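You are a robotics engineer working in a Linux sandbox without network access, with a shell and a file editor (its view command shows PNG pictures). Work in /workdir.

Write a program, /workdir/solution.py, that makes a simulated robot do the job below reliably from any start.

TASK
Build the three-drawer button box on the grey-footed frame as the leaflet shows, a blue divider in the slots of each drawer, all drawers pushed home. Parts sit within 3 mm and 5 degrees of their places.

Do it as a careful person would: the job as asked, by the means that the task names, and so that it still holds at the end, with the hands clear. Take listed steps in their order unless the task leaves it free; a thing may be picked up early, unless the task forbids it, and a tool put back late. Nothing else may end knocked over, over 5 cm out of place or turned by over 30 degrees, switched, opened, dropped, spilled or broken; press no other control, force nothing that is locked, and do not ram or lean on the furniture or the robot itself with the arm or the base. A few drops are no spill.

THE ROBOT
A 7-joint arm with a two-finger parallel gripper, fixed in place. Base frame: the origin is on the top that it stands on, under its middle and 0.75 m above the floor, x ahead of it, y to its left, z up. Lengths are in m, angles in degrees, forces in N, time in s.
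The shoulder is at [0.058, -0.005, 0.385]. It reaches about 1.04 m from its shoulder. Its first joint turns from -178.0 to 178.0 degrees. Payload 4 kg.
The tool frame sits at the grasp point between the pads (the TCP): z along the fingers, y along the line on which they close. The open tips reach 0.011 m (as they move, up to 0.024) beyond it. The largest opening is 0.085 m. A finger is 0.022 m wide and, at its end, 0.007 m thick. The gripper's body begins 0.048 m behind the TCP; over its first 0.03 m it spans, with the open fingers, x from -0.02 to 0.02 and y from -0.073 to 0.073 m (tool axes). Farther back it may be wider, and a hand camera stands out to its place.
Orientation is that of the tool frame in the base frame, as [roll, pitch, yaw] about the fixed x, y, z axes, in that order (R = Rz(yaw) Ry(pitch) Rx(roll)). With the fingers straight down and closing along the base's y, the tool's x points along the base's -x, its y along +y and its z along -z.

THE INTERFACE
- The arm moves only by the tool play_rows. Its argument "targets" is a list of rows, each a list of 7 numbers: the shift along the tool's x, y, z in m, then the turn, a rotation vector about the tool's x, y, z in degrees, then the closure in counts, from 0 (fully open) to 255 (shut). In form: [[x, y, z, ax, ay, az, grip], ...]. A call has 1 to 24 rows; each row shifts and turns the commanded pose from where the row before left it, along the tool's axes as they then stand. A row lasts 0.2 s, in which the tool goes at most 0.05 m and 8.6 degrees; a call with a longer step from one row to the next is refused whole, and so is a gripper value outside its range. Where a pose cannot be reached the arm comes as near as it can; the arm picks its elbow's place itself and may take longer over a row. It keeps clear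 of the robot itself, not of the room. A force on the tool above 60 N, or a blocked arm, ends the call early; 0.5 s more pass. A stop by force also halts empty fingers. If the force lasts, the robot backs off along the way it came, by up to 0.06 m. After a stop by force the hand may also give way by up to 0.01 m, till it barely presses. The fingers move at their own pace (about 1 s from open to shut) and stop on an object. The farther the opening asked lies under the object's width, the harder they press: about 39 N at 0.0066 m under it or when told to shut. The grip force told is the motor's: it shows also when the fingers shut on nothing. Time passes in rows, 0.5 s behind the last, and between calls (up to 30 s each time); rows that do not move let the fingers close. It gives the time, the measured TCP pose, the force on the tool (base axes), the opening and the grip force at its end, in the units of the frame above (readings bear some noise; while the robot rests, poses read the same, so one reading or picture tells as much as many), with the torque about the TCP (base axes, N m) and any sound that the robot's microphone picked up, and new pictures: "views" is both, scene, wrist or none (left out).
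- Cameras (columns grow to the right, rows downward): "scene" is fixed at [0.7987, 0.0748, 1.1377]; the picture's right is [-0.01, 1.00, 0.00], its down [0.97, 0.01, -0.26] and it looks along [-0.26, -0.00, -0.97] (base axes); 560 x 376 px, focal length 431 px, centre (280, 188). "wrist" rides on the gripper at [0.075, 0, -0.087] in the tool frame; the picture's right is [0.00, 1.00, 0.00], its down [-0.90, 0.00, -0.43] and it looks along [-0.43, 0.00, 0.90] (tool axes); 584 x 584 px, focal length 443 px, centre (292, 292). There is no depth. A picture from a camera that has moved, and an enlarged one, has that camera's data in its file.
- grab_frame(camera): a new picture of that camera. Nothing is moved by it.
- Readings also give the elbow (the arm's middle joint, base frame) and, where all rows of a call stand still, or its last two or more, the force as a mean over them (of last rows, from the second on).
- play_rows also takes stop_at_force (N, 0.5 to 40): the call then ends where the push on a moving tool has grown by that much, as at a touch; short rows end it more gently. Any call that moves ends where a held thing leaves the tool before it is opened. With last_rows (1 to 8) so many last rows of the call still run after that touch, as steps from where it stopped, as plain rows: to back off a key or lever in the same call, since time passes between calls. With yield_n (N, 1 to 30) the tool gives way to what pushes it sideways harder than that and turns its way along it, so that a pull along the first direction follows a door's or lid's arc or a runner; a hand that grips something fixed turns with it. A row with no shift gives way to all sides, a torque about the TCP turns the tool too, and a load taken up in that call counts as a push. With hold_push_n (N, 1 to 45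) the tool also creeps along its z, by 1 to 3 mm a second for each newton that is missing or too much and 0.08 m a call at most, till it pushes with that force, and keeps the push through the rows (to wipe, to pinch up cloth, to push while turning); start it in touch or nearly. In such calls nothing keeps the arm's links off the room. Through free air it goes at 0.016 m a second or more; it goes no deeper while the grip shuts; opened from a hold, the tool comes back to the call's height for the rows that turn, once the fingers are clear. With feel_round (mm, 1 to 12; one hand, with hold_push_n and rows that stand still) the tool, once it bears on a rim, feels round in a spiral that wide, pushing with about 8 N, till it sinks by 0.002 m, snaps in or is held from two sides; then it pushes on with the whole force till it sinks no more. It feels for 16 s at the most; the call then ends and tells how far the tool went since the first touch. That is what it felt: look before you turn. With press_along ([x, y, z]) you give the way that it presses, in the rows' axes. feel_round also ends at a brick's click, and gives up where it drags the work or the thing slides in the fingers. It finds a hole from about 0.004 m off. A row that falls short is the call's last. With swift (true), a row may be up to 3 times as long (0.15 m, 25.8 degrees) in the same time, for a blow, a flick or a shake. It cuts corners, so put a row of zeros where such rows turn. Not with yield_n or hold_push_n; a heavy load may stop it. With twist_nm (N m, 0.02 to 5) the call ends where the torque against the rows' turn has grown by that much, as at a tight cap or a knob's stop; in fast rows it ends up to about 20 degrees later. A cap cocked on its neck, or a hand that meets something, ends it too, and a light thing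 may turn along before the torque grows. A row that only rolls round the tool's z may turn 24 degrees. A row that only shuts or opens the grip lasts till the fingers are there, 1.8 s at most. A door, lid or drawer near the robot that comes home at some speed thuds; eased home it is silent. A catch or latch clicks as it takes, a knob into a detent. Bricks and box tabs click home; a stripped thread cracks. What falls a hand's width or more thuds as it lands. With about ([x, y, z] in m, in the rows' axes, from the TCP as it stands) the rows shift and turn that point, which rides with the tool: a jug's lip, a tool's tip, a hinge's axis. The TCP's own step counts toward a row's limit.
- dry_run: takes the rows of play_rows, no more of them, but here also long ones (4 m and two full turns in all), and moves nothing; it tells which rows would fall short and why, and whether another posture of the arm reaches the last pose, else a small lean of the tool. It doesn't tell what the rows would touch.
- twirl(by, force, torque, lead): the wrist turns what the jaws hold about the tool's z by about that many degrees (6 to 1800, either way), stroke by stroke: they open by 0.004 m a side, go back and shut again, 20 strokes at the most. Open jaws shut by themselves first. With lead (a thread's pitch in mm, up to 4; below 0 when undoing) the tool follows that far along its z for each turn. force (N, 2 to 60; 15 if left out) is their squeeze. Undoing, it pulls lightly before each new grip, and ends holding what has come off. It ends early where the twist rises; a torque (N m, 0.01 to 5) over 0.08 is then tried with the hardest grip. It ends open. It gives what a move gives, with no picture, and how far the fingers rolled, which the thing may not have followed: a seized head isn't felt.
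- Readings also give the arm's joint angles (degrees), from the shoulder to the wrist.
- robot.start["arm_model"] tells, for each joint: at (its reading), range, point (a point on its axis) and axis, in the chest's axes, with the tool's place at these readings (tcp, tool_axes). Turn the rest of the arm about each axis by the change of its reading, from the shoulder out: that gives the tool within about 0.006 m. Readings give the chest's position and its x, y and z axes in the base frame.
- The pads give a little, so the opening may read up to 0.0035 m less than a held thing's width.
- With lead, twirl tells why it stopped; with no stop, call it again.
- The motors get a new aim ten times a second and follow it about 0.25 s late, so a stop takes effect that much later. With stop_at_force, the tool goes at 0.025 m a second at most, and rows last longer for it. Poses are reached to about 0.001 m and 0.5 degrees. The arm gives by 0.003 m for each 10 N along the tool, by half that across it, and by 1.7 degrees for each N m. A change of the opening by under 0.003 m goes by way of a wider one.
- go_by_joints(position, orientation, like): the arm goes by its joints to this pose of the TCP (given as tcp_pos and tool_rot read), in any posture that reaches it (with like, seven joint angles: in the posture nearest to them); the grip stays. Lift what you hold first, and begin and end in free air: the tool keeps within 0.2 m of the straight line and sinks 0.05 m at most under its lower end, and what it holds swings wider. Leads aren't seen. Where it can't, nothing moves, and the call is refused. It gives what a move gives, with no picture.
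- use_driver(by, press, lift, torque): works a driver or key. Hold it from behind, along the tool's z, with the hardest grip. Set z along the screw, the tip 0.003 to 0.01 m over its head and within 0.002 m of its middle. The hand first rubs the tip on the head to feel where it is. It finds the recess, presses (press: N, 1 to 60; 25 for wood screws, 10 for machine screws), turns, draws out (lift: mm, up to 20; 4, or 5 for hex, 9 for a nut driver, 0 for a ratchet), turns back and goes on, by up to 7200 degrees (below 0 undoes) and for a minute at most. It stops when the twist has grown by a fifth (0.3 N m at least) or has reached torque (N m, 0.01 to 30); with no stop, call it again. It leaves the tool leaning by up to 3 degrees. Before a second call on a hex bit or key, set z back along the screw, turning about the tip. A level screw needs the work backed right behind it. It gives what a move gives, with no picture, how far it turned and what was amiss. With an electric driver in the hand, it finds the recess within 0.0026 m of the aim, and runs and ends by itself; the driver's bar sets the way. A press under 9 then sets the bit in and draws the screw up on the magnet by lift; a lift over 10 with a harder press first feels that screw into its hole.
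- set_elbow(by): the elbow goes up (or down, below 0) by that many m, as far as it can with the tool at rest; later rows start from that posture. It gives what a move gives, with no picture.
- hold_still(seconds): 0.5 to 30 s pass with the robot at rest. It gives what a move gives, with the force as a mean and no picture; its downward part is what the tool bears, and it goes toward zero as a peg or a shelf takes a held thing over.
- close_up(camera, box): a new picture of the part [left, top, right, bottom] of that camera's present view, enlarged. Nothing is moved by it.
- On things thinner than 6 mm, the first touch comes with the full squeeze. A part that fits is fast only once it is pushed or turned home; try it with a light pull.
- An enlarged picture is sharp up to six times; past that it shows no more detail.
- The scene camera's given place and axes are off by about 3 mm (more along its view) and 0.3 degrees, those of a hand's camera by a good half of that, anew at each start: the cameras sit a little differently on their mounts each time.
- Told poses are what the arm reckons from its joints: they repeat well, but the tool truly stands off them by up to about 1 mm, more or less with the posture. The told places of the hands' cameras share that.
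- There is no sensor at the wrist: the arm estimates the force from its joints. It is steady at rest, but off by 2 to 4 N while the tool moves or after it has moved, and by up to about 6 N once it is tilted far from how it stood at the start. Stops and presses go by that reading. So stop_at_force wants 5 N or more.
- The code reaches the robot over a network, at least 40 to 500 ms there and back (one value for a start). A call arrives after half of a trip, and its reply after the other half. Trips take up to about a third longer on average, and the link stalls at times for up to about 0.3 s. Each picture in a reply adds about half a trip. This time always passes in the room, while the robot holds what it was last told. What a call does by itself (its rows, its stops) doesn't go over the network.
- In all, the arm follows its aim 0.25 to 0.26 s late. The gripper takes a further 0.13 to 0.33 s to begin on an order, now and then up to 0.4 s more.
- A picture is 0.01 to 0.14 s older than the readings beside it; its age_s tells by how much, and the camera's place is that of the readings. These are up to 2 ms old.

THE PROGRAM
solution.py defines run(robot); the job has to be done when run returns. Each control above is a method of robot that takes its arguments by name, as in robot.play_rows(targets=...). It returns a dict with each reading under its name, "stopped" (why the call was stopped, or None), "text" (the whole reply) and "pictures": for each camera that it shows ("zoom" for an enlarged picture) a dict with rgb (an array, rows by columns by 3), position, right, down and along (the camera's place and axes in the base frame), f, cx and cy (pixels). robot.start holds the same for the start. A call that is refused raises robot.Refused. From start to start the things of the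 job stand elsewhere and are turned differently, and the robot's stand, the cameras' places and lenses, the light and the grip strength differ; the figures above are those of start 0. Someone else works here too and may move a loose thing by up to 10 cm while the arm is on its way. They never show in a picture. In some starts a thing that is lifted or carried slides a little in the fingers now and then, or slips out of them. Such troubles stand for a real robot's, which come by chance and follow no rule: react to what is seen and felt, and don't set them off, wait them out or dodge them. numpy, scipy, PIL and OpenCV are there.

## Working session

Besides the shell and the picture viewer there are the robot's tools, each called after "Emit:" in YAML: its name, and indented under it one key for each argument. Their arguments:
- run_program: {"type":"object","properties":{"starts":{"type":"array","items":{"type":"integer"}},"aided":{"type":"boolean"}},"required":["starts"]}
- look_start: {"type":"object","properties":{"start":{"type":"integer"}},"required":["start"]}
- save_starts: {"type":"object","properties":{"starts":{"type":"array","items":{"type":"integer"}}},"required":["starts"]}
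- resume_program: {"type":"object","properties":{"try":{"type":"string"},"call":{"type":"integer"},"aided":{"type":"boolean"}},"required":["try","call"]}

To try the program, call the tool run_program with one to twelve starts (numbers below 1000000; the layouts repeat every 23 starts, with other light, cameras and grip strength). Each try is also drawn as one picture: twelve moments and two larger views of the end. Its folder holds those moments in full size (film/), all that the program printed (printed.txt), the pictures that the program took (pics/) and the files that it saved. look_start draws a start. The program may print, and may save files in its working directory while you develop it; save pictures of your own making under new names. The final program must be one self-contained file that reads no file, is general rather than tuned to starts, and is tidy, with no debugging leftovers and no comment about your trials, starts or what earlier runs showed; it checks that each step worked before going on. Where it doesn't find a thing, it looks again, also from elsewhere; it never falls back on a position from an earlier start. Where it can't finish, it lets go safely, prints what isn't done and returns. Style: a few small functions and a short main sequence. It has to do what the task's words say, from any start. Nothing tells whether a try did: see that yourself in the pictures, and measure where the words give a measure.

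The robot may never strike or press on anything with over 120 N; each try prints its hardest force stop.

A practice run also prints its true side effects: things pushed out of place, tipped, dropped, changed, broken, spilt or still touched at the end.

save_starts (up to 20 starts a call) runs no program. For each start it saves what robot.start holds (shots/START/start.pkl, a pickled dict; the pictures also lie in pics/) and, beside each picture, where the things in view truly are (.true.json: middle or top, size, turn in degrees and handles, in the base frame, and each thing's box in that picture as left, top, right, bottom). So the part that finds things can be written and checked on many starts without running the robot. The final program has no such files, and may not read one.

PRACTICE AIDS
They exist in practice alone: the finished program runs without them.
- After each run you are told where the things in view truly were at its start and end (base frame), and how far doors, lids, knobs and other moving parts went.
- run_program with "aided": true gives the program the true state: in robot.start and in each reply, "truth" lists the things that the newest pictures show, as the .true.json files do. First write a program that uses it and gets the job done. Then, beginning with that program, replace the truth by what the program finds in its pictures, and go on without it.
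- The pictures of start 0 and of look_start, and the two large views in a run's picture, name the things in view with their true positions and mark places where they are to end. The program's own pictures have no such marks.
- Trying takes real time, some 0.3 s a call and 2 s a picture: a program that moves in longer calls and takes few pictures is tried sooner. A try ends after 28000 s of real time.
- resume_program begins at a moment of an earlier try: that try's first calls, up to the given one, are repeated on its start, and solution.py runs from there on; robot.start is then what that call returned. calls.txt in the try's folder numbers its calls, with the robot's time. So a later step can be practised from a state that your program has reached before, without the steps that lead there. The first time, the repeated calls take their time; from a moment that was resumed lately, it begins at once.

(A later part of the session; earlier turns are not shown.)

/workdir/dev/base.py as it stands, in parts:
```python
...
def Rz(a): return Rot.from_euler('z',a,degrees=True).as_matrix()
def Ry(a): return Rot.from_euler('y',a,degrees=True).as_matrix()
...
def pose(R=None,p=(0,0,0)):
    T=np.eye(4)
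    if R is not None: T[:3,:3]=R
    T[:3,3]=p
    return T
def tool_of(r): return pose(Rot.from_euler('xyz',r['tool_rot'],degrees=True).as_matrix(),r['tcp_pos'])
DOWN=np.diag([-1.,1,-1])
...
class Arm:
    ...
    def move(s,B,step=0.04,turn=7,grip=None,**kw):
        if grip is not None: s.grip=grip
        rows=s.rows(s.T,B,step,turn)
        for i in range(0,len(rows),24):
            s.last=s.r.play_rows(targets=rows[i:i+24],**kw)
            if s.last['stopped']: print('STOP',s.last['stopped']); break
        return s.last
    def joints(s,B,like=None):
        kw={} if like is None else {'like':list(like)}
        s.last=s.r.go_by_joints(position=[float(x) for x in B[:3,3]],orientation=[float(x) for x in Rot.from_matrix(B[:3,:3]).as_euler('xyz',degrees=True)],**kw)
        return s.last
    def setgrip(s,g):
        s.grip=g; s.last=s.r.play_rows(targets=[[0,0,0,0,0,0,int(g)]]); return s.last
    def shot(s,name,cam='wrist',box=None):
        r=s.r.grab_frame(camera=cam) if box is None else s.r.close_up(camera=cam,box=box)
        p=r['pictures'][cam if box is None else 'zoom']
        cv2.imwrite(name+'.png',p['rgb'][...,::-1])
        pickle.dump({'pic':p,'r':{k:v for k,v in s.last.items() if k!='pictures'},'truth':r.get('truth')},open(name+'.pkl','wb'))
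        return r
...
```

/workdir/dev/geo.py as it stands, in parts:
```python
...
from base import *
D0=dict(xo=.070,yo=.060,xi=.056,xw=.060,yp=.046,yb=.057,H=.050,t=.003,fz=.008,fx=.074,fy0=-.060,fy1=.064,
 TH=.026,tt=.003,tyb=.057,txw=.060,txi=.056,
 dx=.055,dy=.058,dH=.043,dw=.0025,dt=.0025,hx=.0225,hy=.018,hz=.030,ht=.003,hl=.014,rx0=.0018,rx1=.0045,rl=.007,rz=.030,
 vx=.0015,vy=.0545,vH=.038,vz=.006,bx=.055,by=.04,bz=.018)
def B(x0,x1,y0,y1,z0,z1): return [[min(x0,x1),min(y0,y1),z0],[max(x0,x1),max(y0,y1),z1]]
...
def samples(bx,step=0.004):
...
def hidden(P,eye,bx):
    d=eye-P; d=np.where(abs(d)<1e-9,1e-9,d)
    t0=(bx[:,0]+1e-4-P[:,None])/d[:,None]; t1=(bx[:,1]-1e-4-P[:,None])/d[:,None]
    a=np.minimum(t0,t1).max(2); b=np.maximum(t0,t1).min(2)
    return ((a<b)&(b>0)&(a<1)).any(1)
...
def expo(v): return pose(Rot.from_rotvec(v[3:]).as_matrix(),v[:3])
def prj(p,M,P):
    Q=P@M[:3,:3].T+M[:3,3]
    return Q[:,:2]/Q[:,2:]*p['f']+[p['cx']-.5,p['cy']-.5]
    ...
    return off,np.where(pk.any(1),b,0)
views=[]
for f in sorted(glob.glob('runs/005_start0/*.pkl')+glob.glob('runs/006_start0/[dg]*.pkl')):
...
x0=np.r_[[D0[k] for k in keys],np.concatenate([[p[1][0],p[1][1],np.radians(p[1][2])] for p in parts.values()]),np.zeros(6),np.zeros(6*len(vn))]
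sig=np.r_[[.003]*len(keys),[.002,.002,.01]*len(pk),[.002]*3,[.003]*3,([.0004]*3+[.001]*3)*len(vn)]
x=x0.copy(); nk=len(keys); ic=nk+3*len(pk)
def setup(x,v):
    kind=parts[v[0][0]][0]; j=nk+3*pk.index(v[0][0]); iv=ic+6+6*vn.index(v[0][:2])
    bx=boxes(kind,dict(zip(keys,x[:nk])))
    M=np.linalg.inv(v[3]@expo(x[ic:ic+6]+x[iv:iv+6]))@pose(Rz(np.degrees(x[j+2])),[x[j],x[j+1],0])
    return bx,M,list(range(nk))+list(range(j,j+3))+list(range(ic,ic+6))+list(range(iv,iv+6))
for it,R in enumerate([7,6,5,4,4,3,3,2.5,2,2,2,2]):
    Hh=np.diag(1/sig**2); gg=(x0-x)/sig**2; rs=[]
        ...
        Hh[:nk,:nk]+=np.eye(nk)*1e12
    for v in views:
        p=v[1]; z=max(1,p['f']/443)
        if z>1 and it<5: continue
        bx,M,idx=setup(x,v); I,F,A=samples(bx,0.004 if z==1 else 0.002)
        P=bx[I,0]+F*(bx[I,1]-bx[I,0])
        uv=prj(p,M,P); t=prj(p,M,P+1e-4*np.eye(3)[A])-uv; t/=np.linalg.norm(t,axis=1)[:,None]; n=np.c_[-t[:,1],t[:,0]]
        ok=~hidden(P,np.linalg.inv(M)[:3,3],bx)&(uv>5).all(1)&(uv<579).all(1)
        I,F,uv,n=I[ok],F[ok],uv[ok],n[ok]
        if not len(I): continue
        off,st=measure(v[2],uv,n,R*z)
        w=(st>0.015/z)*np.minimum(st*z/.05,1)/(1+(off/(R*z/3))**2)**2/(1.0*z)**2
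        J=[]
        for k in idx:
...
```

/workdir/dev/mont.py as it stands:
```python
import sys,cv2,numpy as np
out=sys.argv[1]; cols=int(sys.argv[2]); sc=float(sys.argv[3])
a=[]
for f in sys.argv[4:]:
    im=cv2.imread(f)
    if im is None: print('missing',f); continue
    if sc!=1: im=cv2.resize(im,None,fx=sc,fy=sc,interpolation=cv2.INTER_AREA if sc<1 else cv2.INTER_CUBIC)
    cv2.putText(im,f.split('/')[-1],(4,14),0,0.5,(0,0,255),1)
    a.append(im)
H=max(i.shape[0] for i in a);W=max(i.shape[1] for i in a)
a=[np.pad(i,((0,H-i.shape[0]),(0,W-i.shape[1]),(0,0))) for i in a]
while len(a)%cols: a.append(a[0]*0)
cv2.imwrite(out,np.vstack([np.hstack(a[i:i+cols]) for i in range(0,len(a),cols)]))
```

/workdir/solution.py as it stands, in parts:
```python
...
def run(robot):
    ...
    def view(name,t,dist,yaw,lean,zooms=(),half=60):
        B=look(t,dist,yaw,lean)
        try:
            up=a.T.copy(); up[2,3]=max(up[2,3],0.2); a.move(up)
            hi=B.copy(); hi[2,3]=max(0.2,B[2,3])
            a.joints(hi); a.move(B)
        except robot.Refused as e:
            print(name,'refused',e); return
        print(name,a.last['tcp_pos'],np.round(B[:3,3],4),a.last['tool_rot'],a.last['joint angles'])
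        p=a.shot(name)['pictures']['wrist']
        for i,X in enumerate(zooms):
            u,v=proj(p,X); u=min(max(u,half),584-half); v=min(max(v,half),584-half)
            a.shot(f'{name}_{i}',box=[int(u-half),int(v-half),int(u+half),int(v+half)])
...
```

View /workdir/dev/a.png

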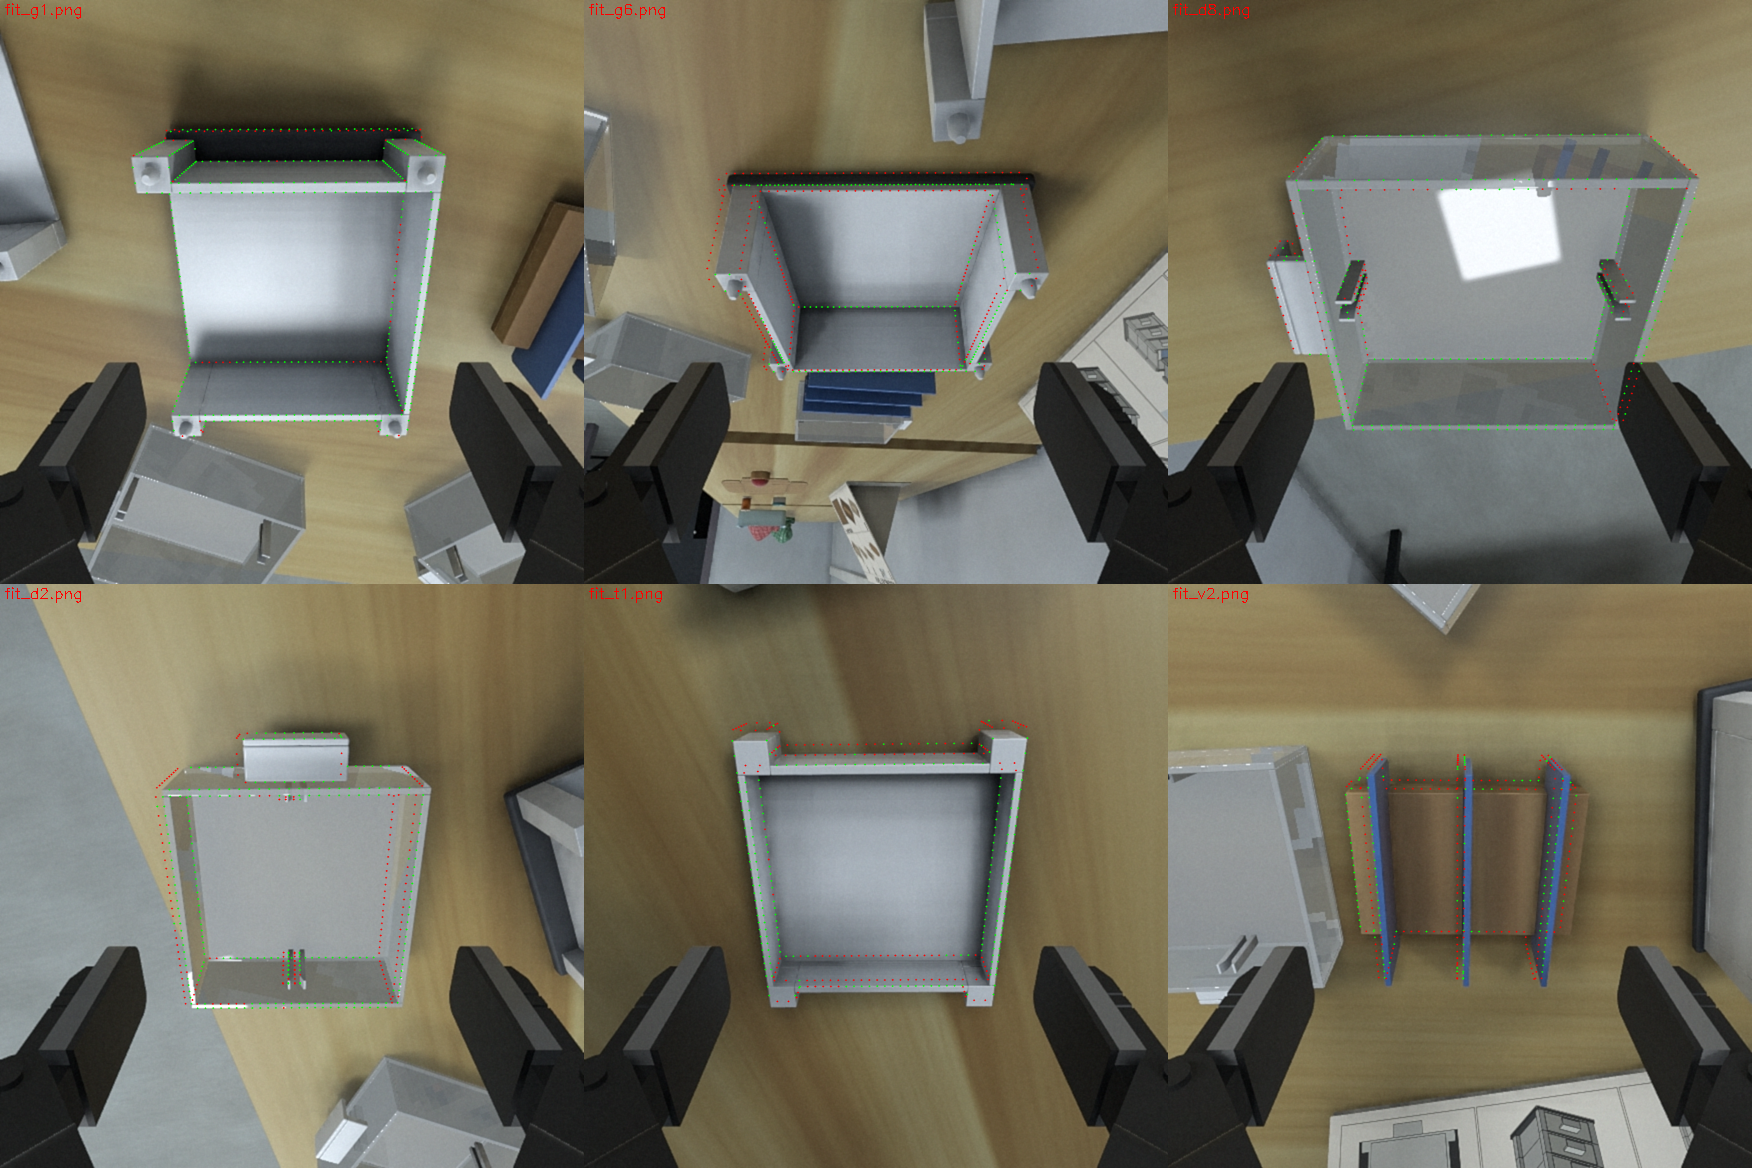

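```bash
cd /workdir; python3 - <<'E'
s=open('dev/geo.py').read()
s=s.replace("D0=dict(xo=.070,yo=.060,xi=.056,xw=.060,yp=.046,yb=.057,H=.050,t=.003","D0=dict(xo=.070,yo=.060,xi=.056,xw=.060,yp=.046,yb=.057,H=.050,t=.004").replace("tt=.003","tt=.004").replace("dw=.0025,dt=.0025,hx=.0225,hy=.018,hz=.030,ht=.003,hl=.014,rx0=.0018,rx1=.0045,rl=.007","dw=.003,dt=.003,hx=.022,hy=.018,hz=.031,ht=.003,hl=.016,rx0=.0018,rx1=.0047,rl=.006")
s=s.replace("([.0004]*3+[.001]*3)*len(vn)]","([.003]*3+[.003]*3)*len(vn)]")
s=s.replace("for it,R in enumerate([7,6,5,4,4,3,3,2.5,2,2,2,2]):","""for v in views:
    if len(v[0])>2: continue
    p=v[1]; bx,M,idx=setup(x,v); I,F,A=samples(bx); P=bx[I,0]+F*(bx[I,1]-bx[I,0])
    ok=~hidden(P,np.linalg.inv(M)[:3,3],bx); P=P[ok];A=A[ok]
    uv=prj(p,M,P); t=prj(p,M,P+1e-4*np.eye(3)[A])-uv; t/=np.linalg.norm(t,axis=1)[:,None]; n=np.c_[-t[:,1],t[:,0]]
    gx=cv2.Sobel(v[2],-1,1,0)/8; gy=cv2.Sobel(v[2],-1,0,1)/8
    g=np.stack(np.meshgrid(np.arange(-6,6.1,.4),np.arange(-6,6.1,.4),np.arange(-4,4.1,2)),-1).reshape(-1,3)*1e-3
    Q=(P@M[:3,:3].T+M[:3,3])[None]-g[:,None]; U=(Q[...,:2]/Q[...,2:]*p['f']+291.5).astype(np.float32)
    G=cv2.remap(gx,U[...,0],U[...,1],1)*n[:,:1]+cv2.remap(gy,U[...,0],U[...,1],1)*n[:,1:]
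    sc=np.tanh(np.sqrt(G.mean(2)**2+(G[...,0]-G[...,2])**2)/.04).mean(1)
    x[idx[-6:-3]]=g[sc.argmax()]
for it,R in enumerate([3,3,3,3,3,3,2.5,2.5,2,2,2,2]):""")
s+="""
print('true cam in tool, told cam in tool')
out=[]
for v in views:
    if len(v[0])>2: continue
    iv=ic+6+6*vn.index(v[0][:2]); C=v[3]@expo(x[ic:ic+6]+x[iv:iv+6])
    bx,M,idx=setup(x,v)
    out.append((v[0],v[3],v[4],M))
    print(v[0],np.round((np.linalg.inv(v[4])@C)[:3,3]*1e3,1),np.round((np.linalg.inv(v[4])@v[3])[:3,3]*1e3,1), np.round((C[:3,3]-v[3][:3,3])*1e3,1))
pickle.dump(out,open('dev/geo_out.pkl','wb'))
"""
open('dev/geo.py','w').write(s)
E
time python3 dev/geo.py;python3 dev/mont.py dev/a.png 3 0.5 dev/fit_{g1,g6,d8,d2,t1,v2}.png
```

```text
0 0.51
1 0.307
2 0.267
3 0.257
4 0.207
5 0.271
6 0.252
7 0.242
8 0.234
9 0.229
10 0.229
11 0.227
{'xo': '69.73+-0.37', 'yo': '59.82+-0.31', 'xi': '55.89+-0.29', 'xw': '59.87+-0.32', 'yp': '45.77+-0.24', 'yb': '56.90+-0.30', 'H': '49.53+-0.29', 't': '3.55+-0.14', 'fz': '9.10+-0.25', 'fx': '73.58+-0.39', 'fy0': '-59.52+-0.33', 'fy1': '63.26+-0.35', 'TH': '25.69+-0.33', 'tt': '3.96+-0.32', 'tyb': '56.84+-0.30', 'txw': '59.84+-0.32', 'txi': '55.78+-0.29', 'dx': '54.79+-0.35', 'dy': '57.69+-0.37', 'dH': '42.46+-0.28', 'dw': '2.85+-0.03', 'dt': '3.06+-0.11', 'hx': '21.84+-0.15', 'hy': '17.86+-0.12', 'hz': '31.52+-0.23', 'ht': '2.93+-0.12', 'hl': '17.93+-0.46', 'rx0': '1.78+-0.03', 'rx1': '4.72+-0.05', 'rl': '5.93+-0.06', 'rz': '29.65+-0.25', 'vx': '1.59+-0.02', 'vy': '54.06+-0.09', 'vH': '37.33+-0.30', 'vz': '5.23+-0.52', 'bx': '55.07+-0.13', 'by': '39.84+-0.08', 'bz': '17.15+-0.45'}
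[[ 451.15  129.71  -32.74]
 [ 571.08  -28.21  -58.84]
 [ 281.61   15.05  151.9 ]
 [  75.84 -292.81 -151.76]
 [ 562.86  277.55   45.11]]
cam [-1.33 -1.21  0.64  0.38 -1.38 -0.68]
d0 [ 0.45  0.34 -0.07 -0.4   1.05 -0.48]
d1 [ 0.25 -0.16  0.33  0.07  0.59  0.08]
d2 [-0.46  0.43  0.5   0.17  0.53  1.22]
d3 [-0.57  0.1   0.41  0.59 -1.17 -0.08]
d4 [-0.16  0.23  0.09  2.53 -0.19 -0.53]
d5 [-0.4  -0.33  0.08  0.4   1.27  0.47]
d6 [-0.23  0.4   0.22  1.19 -0.4  -0.87]
d7 [ 0.2  -0.06 -0.42  3.79 -0.73 -0.37]
d8 [ 0.62  0.23 -0.07  0.98 -0.94  0.33]
d9 [-0.66 -0.77 -1.   -1.23 -0.04 -0.35]
g0 [ 0.73  0.46 -0.84 -0.74  0.71  0.13]
g1 [ 0.84  0.06 -0.33 -0.95 -0.38  0.85]
g2 [ 0.02  0.85  0.09 -1.29 -2.71 -0.65]
g3 [-0.99 -0.02 -1.05 -0.87 -0.92 -0.26]
g4 [-0.13 -0.58 -1.03  1.09  0.83  0.18]
g5 [ 0.06  0.31 -0.19 -2.29 -0.27 -0.4 ]
g6 [-1.2   0.84 -0.32  0.71  0.78 -0.14]
t0 [-0.11  0.11  0.42  1.64  1.41 -0.12]
t1 [ 0.1  -1.06  0.09  0.14  0.23 -0.29]
t2 [0.76 0.23 0.24 0.65 1.97 0.94]
t3 [-0.54 -0.11  0.84 -1.51 -0.37  0.02]
t4 [-0.28 -0.83  0.   -1.1  -2.3  -0.33]
v1 [-0.42 -0.17  0.52 -1.33  0.21  0.43]
v2 [-1.21 -0.5   0.17 -0.22 -0.37 -0.31]
v3 [ 0.1  -1.17  0.47 -0.88  0.22 -0.08]
v4 [ 0.4  -0.21  0.92 -0.59  0.08  0.34]
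w1 [ 0.01 -0.8   0.1   0.   -0.96 -0.27]
w2 [-0.06 -0.45  0.39  0.96  0.99  0.45]
w3 [-0.07 -0.09  0.58 -0.71  1.08 -0.27]
w4 [-0.05  0.02  0.31 -0.43 -1.6  -0.31]
[[-8.000e-04 -9.025e-01 -4.306e-01  7.620e-02]
 [ 1.000e+00 -7.000e-04 -5.000e-04 -1.100e-03]
 [ 1.000e-04 -4.306e-01  9.025e-01 -8.720e-02]
 [ 0.000e+00  0.000e+00  0.000e+00  1.000e+00]]
true cam in tool, told cam in tool
d0 [ 76.7  -2.  -86.3] [ 76.2  -1.1 -87.2] [-1.2  0.3 -0.6]
d1 [ 77.5  -2.  -86.5] [ 76.7  -1.  -88. ] [-1.4  0.2 -1.5]
d2 [ 76.3  -0.7 -86.5] [ 76.1   1.  -87.9] [ 0.7 -1.6 -1.4]
d3 [ 74.9  -0.5 -87. ] [ 74.3   1.4 -88.4] [ 1.9  0.5 -1.4]
d4 [ 74.7  -2.5 -87.2] [ 74.2  -1.1 -88.2] [-0.3  1.6 -1.1]
d5 [ 77.4  -1.6 -87. ] [ 76.3   0.1 -88.3] [-1.2 -1.5 -1.5]
g0 [ 77.4  -0.6 -86.9] [ 76.6  -0.  -87.1] [-1.  -0.1  0.2]
g1 [ 77.4  -1.  -87.7] [ 76.5  -0.5 -88.5] [-1.   0.1 -0.8]
g2 [ 75.4   0.2 -87.7] [ 75.4   1.5 -88.5] [ 1.1 -0.7 -0.8]
g3 [ 75.   -2.  -87.7] [ 73.7   0.3 -87.9] [ 2.3  1.2 -0.2]
g4 [ 76.5  -2.9 -87.7] [ 74.7  -1.4 -88.1] [-0.3  2.3 -0.4]
g5 [ 76.8  -0.1 -87.2] [ 76.1   1.2 -88. ] [-0.2 -1.3 -0.9]
t0 [ 75.5  -2.4 -87. ] [ 75.   -1.  -88.4] [ 0.3  1.8 -1.1]
t1 [ 76.   -2.4 -86.4] [ 74.3  -1.2 -88. ] [ 1.   1.9 -1.6]
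t2 [ 76.4  -2.  -86.5] [ 75.9  -1.5 -87.7] [-0.7  0.2 -1.2]
t3 [ 76.5  -0.6 -86.7] [ 76.    1.3 -88.6] [ 0.4 -1.9 -1.9]
t4 [ 75.1  -0.7 -86.9] [ 73.6   0.9 -88.3] [ 2.1 -0.6 -1.5]
v1 [ 77.   -0.6 -86.3] [ 76.3   1.2 -87.9] [ 0.7 -1.8 -1.6]
v2 [ 75.3  -0.9 -85.7] [ 74.1   1.7 -87.2] [ 2.6  1.  -1.5]
v3 [ 76.4  -2.7 -86.2] [ 74.7  -1.5 -88.2] [ 0.3  2.  -2. ]
v4 [ 77.3  -2.1 -86.1] [ 76.7  -1.2 -88.1] [-1.1 -0.2 -2. ]
w1 [ 75.2  -1.5 -86.2] [ 73.7  -0.2 -87.8] [ 1.9  0.5 -1.5]
w2 [ 76.2  -3.  -86.9] [ 75.2  -1.6 -88.5] [-0.7  1.6 -1.6]
w3 [ 77.4  -1.6 -86.2] [ 76.8  -0.2 -87.9] [-1.2 -0.9 -1.7]
w4 [ 76.1   0.3 -86.4] [ 75.4   1.7 -87.8] [ 0.9 -1.2 -1.4]
d6 [ 76.2  -0.  -86.6] [ 75.8   1.6 -87.8] [ 0.5 -1.5 -1.1]
d7 [ 74.7  -2.5 -87.1] [ 73.6  -1.3 -87.9] [ 0.2  1.4 -0.9]
d8 [ 77.7  -2.5 -86.8] [ 77.   -1.8 -87.7] [-0.8  0.  -1. ]
d9 [ 75.7  -1.  -86.2] [ 73.8   1.  -86.7] [ 2.3  0.  -1.6]
g6 [ 74.8  -1.  -87.8] [ 74.6   1.5 -88.2] [ 2.2 -1.3 -0.5]
real	0m11.352s
user	0m17.448s
sys	0m0.704s
```

```bash
cd /workdir; cat > dev/stand.py <<'E'
import sys,pickle,json; sys.path.insert(0,'dev')
from base import *
def pr(p,X):
    d=np.array(X)-p['position']; z=d@p['along']
    return np.c_[p['cx']+p['f']*(d@p['right'])/z, p['cy']+p['f']*(d@p['down'])/z]
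def line(im,p,pts,c):
    cv2.polylines(im,[np.round(pr(p,pts)*2).astype(np.int32)],True,c,1,cv2.LINE_AA)
ims=[]
for s in [3,9,18,22,17,14]:
    p=pickle.load(open(f'shots/{s}/start.pkl','rb'))['pictures']['scene']
    im=cv2.resize((255*(p['rgb'][...,::-1]/255.)**.6).astype(np.uint8),None,fx=2,fy=2,interpolation=cv2.INTER_CUBIC)
    line(im,p,[[-.04,-.09,.1],[.14,-.09,.1],[.14,.16,.1],[-.04,.16,.1]],(0,0,255))
    line(im,p,[[.0,.14,.1],[0,.14,.6]],(0,255,0))
    t=[x for x in json.load(open(f'shots/{s}/pics/000_scene.true.json'))['things'] if x['name']=='leaflet']
    if t:
        t=t[0]; c=np.array([*t['centre'][:2],0]); R=Rz(t['yaw'])
        line(im,p,c+np.array([[-.21,-.0965,0],[.21,-.0965,0],[.21,.0965,.265],[-.21,.0965,.265]])@R.T,(255,0,0))
    ims.append(im[:460,100:980] if s!=17 else im[:460,240:])
cv2.imwrite('dev/a.png',np.vstack([np.hstack(ims[i:i+2]) for i in (0,2,4)]))
E
python3 dev/stand.py
```

```text
(no output)
```

View /workdir/dev/a.png

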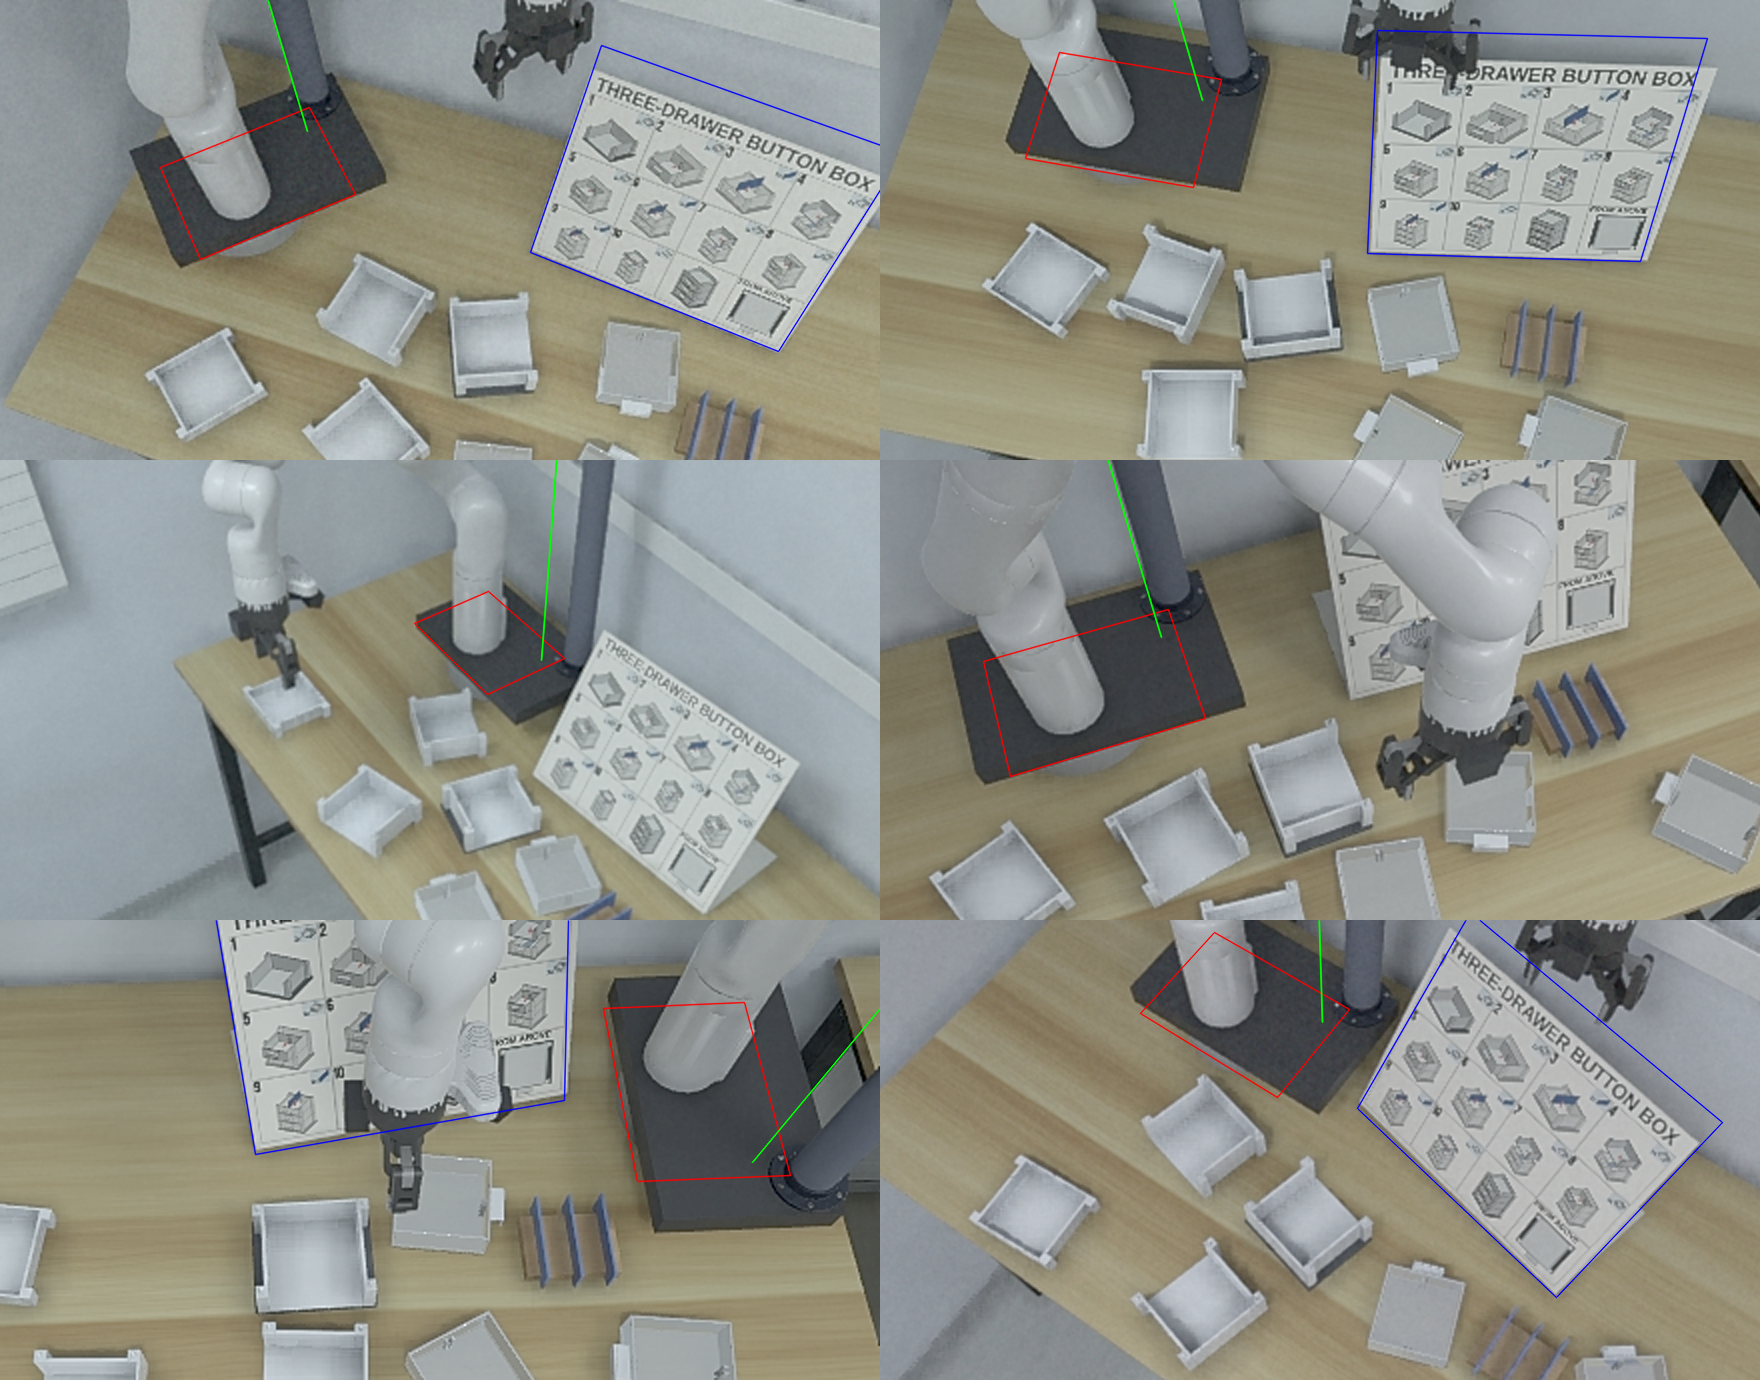

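```bash
cd /workdir; cat > dev/stand2.py <<'E'
import sys,pickle,json; sys.path.insert(0,'dev')
from base import *
src=open('dev/geo.py').read(); exec(src[src.index('def B('):src.index('views=[]')])
from scipy.optimize import least_squares
P={s:pickle.load(open(f'shots/{s}/start.pkl','rb'))['pictures']['scene'] for s in range(40)}
def tri(obs):
    A=[];b=[]
    for s,(u,v) in obs:
        p=P[s]; d=p['along']+p['right']*(u-p['cx'])/p['f']+p['down']*(v-p['cy'])/p['f']; d/=np.linalg.norm(d)
        M=np.eye(3)-np.outer(d,d); A.append(M); b.append(M@p['position'])
    x=np.linalg.lstsq(np.vstack(A),np.concatenate(b),rcond=None)[0]; return np.round(x,4),np.round(np.abs(np.vstack(A)@x-np.concatenate(b)).max(),4)
def o(s,x,y):
    k=[3,9,18,22,17,14].index(s); x-=880*(k%2); y-=460*(k//2); return s,((x+(100 if s!=17 else 240))/2,y/2)
print('x+y+',tri([o(3,385,177),o(9,1240,183),o(18,515,712),o(22,1245,700),o(17,662,1229),o(14,1320,1103)]))
print('x+y-',tri([o(3,175,259),o(9,1006,140),o(22,975,770),o(17,615,977),o(14,1132,985)]))
print('x-y+',tri([o(3,343,68),o(9,1267,56),o(22,1200,570),o(17,850,1222)]))
print('pole',tri([o(3,315,100),o(9,1233,75),o(22,1172,600),o(17,808,1180),o(14,1363,1005)]))
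# leaflet top corners
for s,pts in [(3,[(595,70)]),(9,[(1716,68)]),(14,[(1450,928),(1703,1143)])]:
    t=[x for x in json.load(open(f'shots/{s}/pics/000_scene.true.json'))['things'] if x['name']=='leaflet'][0]
    for q in pts:
        _,(u,v)=o(s,*q); p=P[s]; d=p['along']+p['right']*(u-p['cx'])/p['f']+p['down']*(v-p['cy'])/p['f']
        X=p['position']+d*(0.265-p['position'][2])/d[2]; print(s,Rz(t['yaw']).T@(X-[*t['centre'][:2],0]))
for s in range(40):
    T=json.load(open(f'shots/{s}/pics/000_scene.true.json'))['things']
    t=[x for x in T if x['name']=='leaflet']
    if t:
        t=t[0]; L=[Rz(t['yaw']).T@(np.array(x['centre'])-t['centre']) for x in T if x is not t]
        print(s,t['centre'],t['yaw'],'nearest centre to foot',np.round(min(np.hypot(max(abs(l[0])-.21,0),l[1]+.0965) for l in L),3))
E
python3 dev/stand2.py
```

```text
x+y+ (array([0.116 , 0.2172, 0.0858]), np.float64(0.0068))
x+y- (array([ 0.1206, -0.125 ,  0.1081]), np.float64(0.0067))
x-y+ (array([-0.0822,  0.2267,  0.1115]), np.float64(0.0101))
pole (array([-0.0555,  0.172 ,  0.0983]), np.float64(0.0038))
3 [-0.20225471  0.05363118  0.265     ]
9 [0.21746673 0.0534431  0.265     ]
14 [-0.20944097  0.05881626  0.265     ]
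14 [0.21223256 0.05828597 0.265     ]
2 [0.27, 0.344, 0.133] 60.0 nearest centre to foot 0.12
3 [0.404, 0.594, 0.133] 39.0 nearest centre to foot 0.133
6 [0.288, 0.431, 0.133] 44.0 nearest centre to foot 0.175
9 [0.022, 0.611, 0.133] 99.0 nearest centre to foot 0.128
11 [0.515, -0.119, 0.133] -164.0 nearest centre to foot 0.11
13 [0.282, 0.361, 0.133] 43.0 nearest centre to foot 0.083
14 [-0.008, 0.458, 0.133] 77.0 nearest centre to foot 0.119
16 [0.454, -0.037, 0.133] 174.0 nearest centre to foot 0.121
17 [0.397, -0.084, 0.133] -171.0 nearest centre to foot 0.134
19 [0.281, 0.377, 0.133] 48.0 nearest centre to foot 0.164
21 [0.459, -0.078, 0.133] 172.0 nearest centre to foot 0.119
23 [0.29, 0.372, 0.133] 57.0 nearest centre to foot 0.131
26 [0.404, 0.594, 0.133] 39.0 nearest centre to foot 0.133
27 [0.293, 0.393, 0.133] 48.0 nearest centre to foot 0.138
28 [0.311, 0.396, 0.133] 36.0 nearest centre to foot 0.133
33 [0.396, 0.413, 0.133] 47.0 nearest centre to foot 0.105
35 [0.048, 0.455, 0.133] 98.0 nearest centre to foot 0.114
37 [-0.008, 0.458, 0.133] 77.0 nearest centre to foot 0.119
38 [0.367, 0.419, 0.133] 38.0 nearest centre to foot 0.119
```

```bash
cd /workdir; cat > dev/e3.py <<'E'
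def run(robot):
    a=Arm(robot)
    def still(n=1,**kw):
        a.last=robot.play_rows(targets=[[0,0,0,0,0,0,a.grip]]*n,**kw); return a.last
    def rep(t): print(t,a.last['clock'],a.last['tcp_pos'],a.last['tool_rot'],a.last['force'],a.last['ft_torque'],a.last['gripper_width'],a.last['grasp_force'],a.last['joint angles'],a.last['stopped'])
    # commanded pose persistence and settling
    rep('start')
    for k in range(3):
        a.last=robot.play_rows(targets=[[0,0.04,0,0,0,0,0]]*3); rep('moved')
        r=robot.grab_frame(camera='wrist'); print([k for k in r.keys()]); 
        still(); rep('still'); still(); rep('still')
    for k in range(4):
        a.last=robot.play_rows(targets=[[0,0.0003,0,0,0,0,0]]); rep('tiny')
    # gripper seen from the side
    sc=robot.start['pictures']['scene']
    B=pose(Rz(0)@DOWN@Ry(90),[0.72,0.05,0.45])
    a.joints(B); rep('flat')
    def proj(p,X):
        d=np.array(X)-p['position']; z=d@p['along']
        return p['cx']+p['f']*(d@p['right'])/z, p['cy']+p['f']*(d@p['down'])/z
    u,v=proj(sc,[0.63,0.05,0.45]); box=[int(u-100),int(v-90),int(u+100),int(v+90)]
    for g in [0,100,150,180,200,215,230,255]:
        a.setgrip(g); still(); rep(f'grip{g}')
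        if g in (0,200,255): a.shot(f'side{g}','scene',box); a.shot(f'fing{g}')
    a.move(B@pose(Rz(90))); still(); rep('rolled'); a.shot('side_r','scene',box)
    a.setgrip(0)
    def part(x,y,yaw): return pose(Rz(yaw),[x,y,0])
    def grasp(name,P,at,dirn,op=190,lean=0):
        G=P@pose(Rz(dirn)@DOWN@Ry(lean),at)
        up=pose(None,[0,0,.12])@G
        a.joints(pose(None,[0,0,.2])@G); a.setgrip(op); a.move(pose(None,[0,0,.04])@G); still(); a.shot(name+'_pre')
        a.move(G,step=.01,stop_at_force=8); still(); rep(name+' down'); a.shot(name+'_at')
        a.setgrip(255); still(); rep(name+' shut'); print(a.last['text'])
        a.move(up,step=.02); still(3); rep(name+' up'); a.shot(name+'_held')
        u,v=proj(sc,up[:3,3]); a.shot(name+'_scene','scene',[int(u-50),int(v-50),int(u+50),int(v+50)])
        a.move(pose(None,[0,0,.01])@G,step=.02); a.move(G,step=.005); rep(name+' back'); a.setgrip(op); a.move(pose(None,[0,0,.2])@G); rep(name+' off')
    D=part(.5723,-.0279,-58.84)
    grasp('dfront',D,[0.037,-0.0565,0.046],0,200)
    grasp('dhandle',D,[0,-0.0715,0.034],-90,70)
    F=part(.2826,.0153,151.9)
    grasp('fside',F,[-0.058,0,0.05],90,200)
    grasp('fback',F,[0,0.0585,0.05],180,200)
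    V=part(.5638,.278,45.1)
    grasp('div',V,[0,0,0.048],-90,200)
E
cat dev/base.py dev/e3.py > solution.py
```

```text
(no output)
```

Emit:
run_program:
  starts: [0]

```text
start 0: the program crashed; ended at 12 s after 17 calls; force stops 0; side effects: none; picture: runs/007_start0/film.png
truly, at the start (base frame, m): grey-footed drawer frame middle [0.453, 0.131, 0.033], turned -33.0 degrees; white drawer frame middle [0.282, 0.015, 0.029], turned 152.0 degrees; white drawer frame middle [0.251, -0.193, 0.029], turned 133.0 degrees; white top tray middle [0.077, -0.293, 0.013], turned -152.0 degrees; frosted drawer middle [0.649, 0.378, 0.022], turned -132.0 degrees; blue divider middle [0.535, 0.25, 0.025], turned 45.0 degrees; frosted drawer middle [0.565, -0.033, 0.022], turned -59.0 degrees; blue divider middle [0.564, 0.278, 0.025], turned 45.0 degrees; frosted drawer middle [0.709, 0.15, 0.022], turned 7.0 degrees; blue divider middle [0.592, 0.306, 0.025], turned 45.0 degrees
truly, at the end (base frame, m): grey-footed drawer frame middle [0.453, 0.131, 0.033], turned -33.0 degrees; white drawer frame middle [0.282, 0.015, 0.029], turned 152.0 degrees; white drawer frame middle [0.251, -0.193, 0.029], turned 133.0 degrees; white top tray middle [0.077, -0.293, 0.013], turned -152.0 degrees; frosted drawer middle [0.649, 0.378, 0.022], turned -132.0 degrees; blue divider middle [0.535, 0.25, 0.025], turned 45.0 degrees; frosted drawer middle [0.565, -0.033, 0.022], turned -59.0 degrees; blue divider middle [0.564, 0.278, 0.025], turned 45.0 degrees; frosted drawer middle [0.709, 0.15, 0.022], turned 7.0 degrees; blue divider middle [0.592, 0.306, 0.025], turned 45.0 degrees; leaflet middle [0.29, 0.372, 0.133], turned 57.0 degrees
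 0.19] 0.0853 0.0 [1.9, 24.2, 16.4, 103.7, -8.2, 53.3, -161.9] None
still 5.8 [0.4752, -0.072, 0.2694] [-179.9, 0.0, 180.0] [-2.4, 2.1, -0.9] [-0.08, -0.16, 0.21] 0.0853 0.2 [1.9, 24.2, 16.4, 103.7, -8.2, 53.3, -161.9] None
moved 7.2 [0.4755, 0.0486, 0.2693] [-179.8, 0.0, 180.0] [-0.8, 1.1, -0.6] [-0.14, 0.15, -0.07] 0.0853 0.0 [27.3, 25.0, 28.7, 104.6, -14.3, 54.0, -172.3] None
['stopped', 'text', 'taken', 'pictures']
still 8.1 [0.4755, 0.0481, 0.2694] [-179.9, 0.0, 180.0] [-1.1, 1.2, -0.8] [-0.23, 0.0, -0.02] 0.0853 0.0 [27.1, 25.0, 28.6, 104.6, -14.4, 54.0, -172.2] None
still 8.9 [0.4755, 0.0481, 0.2694] [-179.9, 0.0, 180.0] [-0.9, 1.2, -0.7] [-0.21, 0.03, 0.07] 0.0853 0.0 [27.1, 25.0, 28.6, 104.6, -14.4, 54.0, -172.2] None
tiny 9.7 [0.4752, 0.0479, 0.2694] [-179.9, -0.1, 180.0] [-0.6, 1.3, -0.6] [-0.25, 0.19, -0.03] 0.0853 0.0 [28.2, 25.2, 30.3, 104.7, -15.3, 54.2, -171.3] None
tiny 10.5 [0.4752, 0.0483, 0.2695] [-180.0, 0.0, 180.0] [-0.6, 1.3, -0.5] [-0.06, 0.11, 0.19] 0.0853 0.0 [29.7, 25.5, 32.4, 104.7, -16.4, 54.5, -170.1] None
tiny 11.3 [0.4754, 0.0488, 0.2695] [-179.9, 0.0, -179.9] [-0.8, 1.5, 0.4] [-0.15, 0.17, -0.01] 0.0853 0.0 [31.1, 25.8, 34.5, 104.7, -17.5, 54.8, -169.1] None
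tiny 12.1 [0.4753, 0.0495, 0.2694] [-179.9, 0.0, 180.0] [-0.9, 0.9, 0.9] [0.04, 0.07, 0.0] 0.0853 0.1 [32.6, 26.2, 36.4, 104.8, -18.6, 55.1, -168.2] None
Traceback (most recent call last):
  File "solution.py", line 68, in run
    a.joints(B); rep('flat')
    ~~~~~~~~^^^
  File "solution.py", line 38, in joints
    s.last=s.r.go_by_joints(position=[float(x) for x in B[:3,3]],orientation=[float(x) for x in Rot.from_matrix(B[:3,:3]).as_euler('xyz',degrees=True)],**kw)
           ~~~~~~~~~~~~~~~~^^^^^^^^^^^^^^^^^^^^^^^^^^^^^^^^^^^^^^^^^^^^^^^^^^^^^^^^^^^^^^^^^^^^^^^^^^^^^^^^^^^^^^^^^^^^^^^^^^^^^^^^^^^^^^^^^^^^^^^^^^^^^^^^^^
Refused: it found no way there; nothing moved
```

```bash
cd /workdir; head -12 runs/007_start0/printed.txt; sed -i 's/Rz(0)@DOWN@Ry(90),\[0.72,0.05,0.45\]/Rz(0)@DOWN@Ry(-78),[0.78,0.05,0.5]/; s/proj(sc,\[0.63,0.05,0.45\])/proj(sc,[0.68,0.05,0.52])/' dev/e3.py; python3 - <<'E'
s=open('/workdir/dev/e3.py').read()
a=s.index("    for k in range(3):"); b=s.index("    # gripper seen")
s=s[:a]+s[b:]
open('/workdir/dev/e3.py','w').write(s)
E
cat dev/base.py dev/e3.py > solution.py
```

```text
start 0.0 [0.4756, -0.3124, 0.2696] [180.0, -0.1, -180.0] [0.0, 0.0, 0.0] [0.0, 0.0, 0.0] 0.0853 0.1 [-26.6, 35.7, 17.5, 83.5, -11.3, 62.5, -133.8] None
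moved 1.2 [0.4751, -0.1917, 0.2695] [-179.7, 0.0, 180.0] [-0.9, 1.0, -0.8] [-0.11, -0.14, -0.03] 0.0853 0.1 [-12.2, 28.4, 18.5, 96.9, -10.1, 56.3, -145.8] None
['stopped', 'text', 'taken', 'pictures']
still 2.1 [0.4753, -0.1922, 0.2692] [-180.0, -0.1, -180.0] [-1.1, 1.2, -1.0] [-0.04, 0.02, -0.12] 0.0853 0.1 [-12.5, 28.5, 18.4, 96.7, -10.3, 56.5, -145.5] None
still 2.9 [0.4753, -0.1922, 0.2693] [-180.0, -0.1, -180.0] [-1.0, 1.3, -1.0] [-0.12, 0.03, -0.1] 0.0853 0.0 [-12.5, 28.5, 18.4, 96.7, -10.3, 56.5, -145.5] None
moved 4.1 [0.4752, -0.072, 0.2694] [-179.7, 0.0, -180.0] [-2.1, 2.7, -1.3] [-0.2, -0.33, 0.12] 0.0853 0.0 [2.1, 24.2, 16.5, 103.7, -8.0, 53.2, -162.2] None
['stopped', 'text', 'taken', 'pictures']
still 5.0 [0.4752, -0.072, 0.2694] [-179.9, 0.0, 180.0] [-2.4, 2.2, -1.0] [-0.12, -0.15, 0.19] 0.0853 0.0 [1.9, 24.2, 16.4, 103.7, -8.2, 53.3, -161.9] None
still 5.8 [0.4752, -0.072, 0.2694] [-179.9, 0.0, 180.0] [-2.4, 2.1, -0.9] [-0.08, -0.16, 0.21] 0.0853 0.2 [1.9, 24.2, 16.4, 103.7, -8.2, 53.3, -161.9] None
moved 7.2 [0.4755, 0.0486, 0.2693] [-179.8, 0.0, 180.0] [-0.8, 1.1, -0.6] [-0.14, 0.15, -0.07] 0.0853 0.0 [27.3, 25.0, 28.7, 104.6, -14.3, 54.0, -172.3] None
['stopped', 'text', 'taken', 'pictures']
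still 8.1 [0.4755, 0.0481, 0.2694] [-179.9, 0.0, 180.0] [-1.1, 1.2, -0.8] [-0.23, 0.0, -0.02] 0.0853 0.0 [27.1, 25.0, 28.6, 104.6, -14.4, 54.0, -172.2] None
```

Emit:
run_program:
  starts: [0]
  aided: true

```text
start 0: the program ran to its end; ended at 142 s after 118 calls; force stops 2, the hardest at 61 N; side effects: none; picture: runs/008_start0/film.png
truly, at the start (base frame, m): grey-footed drawer frame middle [0.453, 0.131, 0.033], turned -33.0 degrees; white drawer frame middle [0.282, 0.015, 0.029], turned 152.0 degrees; white drawer frame middle [0.251, -0.193, 0.029], turned 133.0 degrees; white top tray middle [0.077, -0.293, 0.013], turned -152.0 degrees; frosted drawer middle [0.649, 0.378, 0.022], turned -132.0 degrees; blue divider middle [0.535, 0.25, 0.025], turned 45.0 degrees; frosted drawer middle [0.565, -0.033, 0.022], turned -59.0 degrees; blue divider middle [0.564, 0.278, 0.025], turned 45.0 degrees; frosted drawer middle [0.709, 0.15, 0.022], turned 7.0 degrees; blue divider middle [0.592, 0.306, 0.025], turned 45.0 degrees
truly, at the end (base frame, m): grey-footed drawer frame middle [0.453, 0.131, 0.033], turned -33.0 degrees; white drawer frame middle [0.299, 0.006, 0.029], turned 151.0 degrees; white drawer frame middle [0.251, -0.193, 0.029], turned 133.0 degrees; white top tray middle [0.077, -0.293, 0.013], turned -152.0 degrees; frosted drawer middle [0.649, 0.378, 0.022], turned -132.0 degrees; blue divider middle [0.535, 0.25, 0.025], turned 45.0 degrees; frosted drawer middle [0.564, -0.033, 0.022], turned -59.0 degrees; blue divider middle [0.564, 0.278, 0.025], turned 45.0 degrees; frosted drawer middle [0.709, 0.15, 0.022], turned 7.0 degrees; blue divider middle [0.592, 0.306, 0.025], turned 45.0 degrees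; leaflet middle [0.29, 0.372, 0.133], turned 57.0 degrees
6, 145.0, -119.9, -50.9, -93.0] None
fback shut 112.8 [0.2571, -0.0362, 0.1946] [-179.9, -0.5, 152.1] [-0.4, 0.7, 0.4] [0.09, 0.29, 0.21] 0.0 31.6 [-67.0, 42.7, -85.6, 145.0, -119.9, -50.9, -93.0] None
clock: 112.8
tcp_pos: [0.2571, -0.0362, 0.1946]
tool_rot: [-179.9, -0.5, 152.1]
force: [-0.4, 0.7, 0.4]
mean force: [-0.38, 0.74, 0.55]
ft_torque: [0.09, 0.29, 0.21]
gripper_width: 0.0
grasp_force: 31.6
joint angles: [-67.0, 42.7, -85.6, 145.0, -119.9, -50.9, -93.0]
elbow: [0.1591, -0.263, 0.6982]
joints allow a turn about the tool's z of: [130.0, -290.0]
chest position: [-0.0, 0.0001, 0.3848]
chest axes: [[1.0, 0.0, 0.0], [0.0, 1.0, 0.0], [0.0, 0.0, 1.0]]
stops so far: 2, the hardest at 61 N
fback up 114.8 [0.2579, -0.0368, 0.1921] [-179.9, -0.5, 152.1] [-0.6, 1.2, 1.7] [0.09, 0.21, 0.0] 0.0 31.3 [-66.6, 43.8, -85.6, 145.1, -118.8, -51.6, -94.2] None
fback back 118.0 [0.2611, -0.0375, 0.1793] [-179.7, -1.0, 152.1] [-0.5, 0.0, 1.5] [0.26, 0.09, 0.02] 0.0 31.9 [-63.9, 50.3, -86.0, 145.2, -113.9, -56.4, -100.0] None
fback off 120.4 [0.2554, -0.0361, 0.2497] [179.9, 0.0, 152.1] [-0.2, 1.1, -0.7] [-0.06, 0.02, 0.01] 0.0181 0.0 [-76.6, 44.7, -105.2, 139.7, -131.5, -64.8, -87.8] None
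div down 130.9 [0.5642, 0.2778, 0.0486] [180.0, 0.1, 135.1] [0.8, 2.2, -0.5] [-0.16, 0.46, 0.06] 0.0181 0.1 [5.8, 71.6, -48.7, 76.7, -122.3, -57.5, -110.7] None
div shut 133.4 [0.5641, 0.2777, 0.0484] [180.0, 0.1, 135.1] [0.5, 2.0, -0.7] [-0.16, 0.29, 0.0] 0.0027 33.0 [5.8, 71.6, -48.6, 76.7, -122.3, -57.5, -110.7] None
clock: 133.4
tcp_pos: [0.5641, 0.2777, 0.0484]
tool_rot: [180.0, 0.1, 135.1]
force: [0.5, 2.0, -0.7]
mean force: [0.54, 2.02, -0.63]
ft_torque: [-0.16, 0.29, 0.0]
gripper_width: 0.0027
grasp_force: 33.0
joint angles: [5.8, 71.6, -48.6, 76.7, -122.3, -57.5, -110.7]
elbow: [0.4559, 0.0321, 0.5219]
joints allow a turn about the tool's z of: [90.0, -290.0]
chest position: [-0.0, 0.0001, 0.3848]
chest axes: [[1.0, 0.0, 0.0], [0.0, 1.0, 0.0], [0.0, 0.0, 1.0]]
stops so far: 2, the hardest at 61 N
div up 136.4 [0.5637, 0.278, 0.1679] [-180.0, 0.1, 135.1] [-1.4, -0.6, -0.9] [0.2, 0.05, -0.04] 0.0027 33.8 [3.9, 61.7, -54.7, 74.9, -129.3, -68.4, -106.8] None
div back 139.6 [0.5647, 0.2766, 0.0486] [179.8, -0.2, 135.0] [-1.2, 0.6, 0.1] [-0.15, 0.13, 0.03] 0.0027 33.3 [5.3, 71.7, -49.1, 76.8, -122.1, -57.5, -110.6] None
div off 142.3 [0.5639, 0.2789, 0.2481] [-179.9, -0.1, 135.1] [-1.5, 1.2, -1.1] [-0.07, 0.07, -0.02] 0.0181 0.1 [3.6, 56.6, -58.6, 69.7, -133.3, -77.5, -103.6] None
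```

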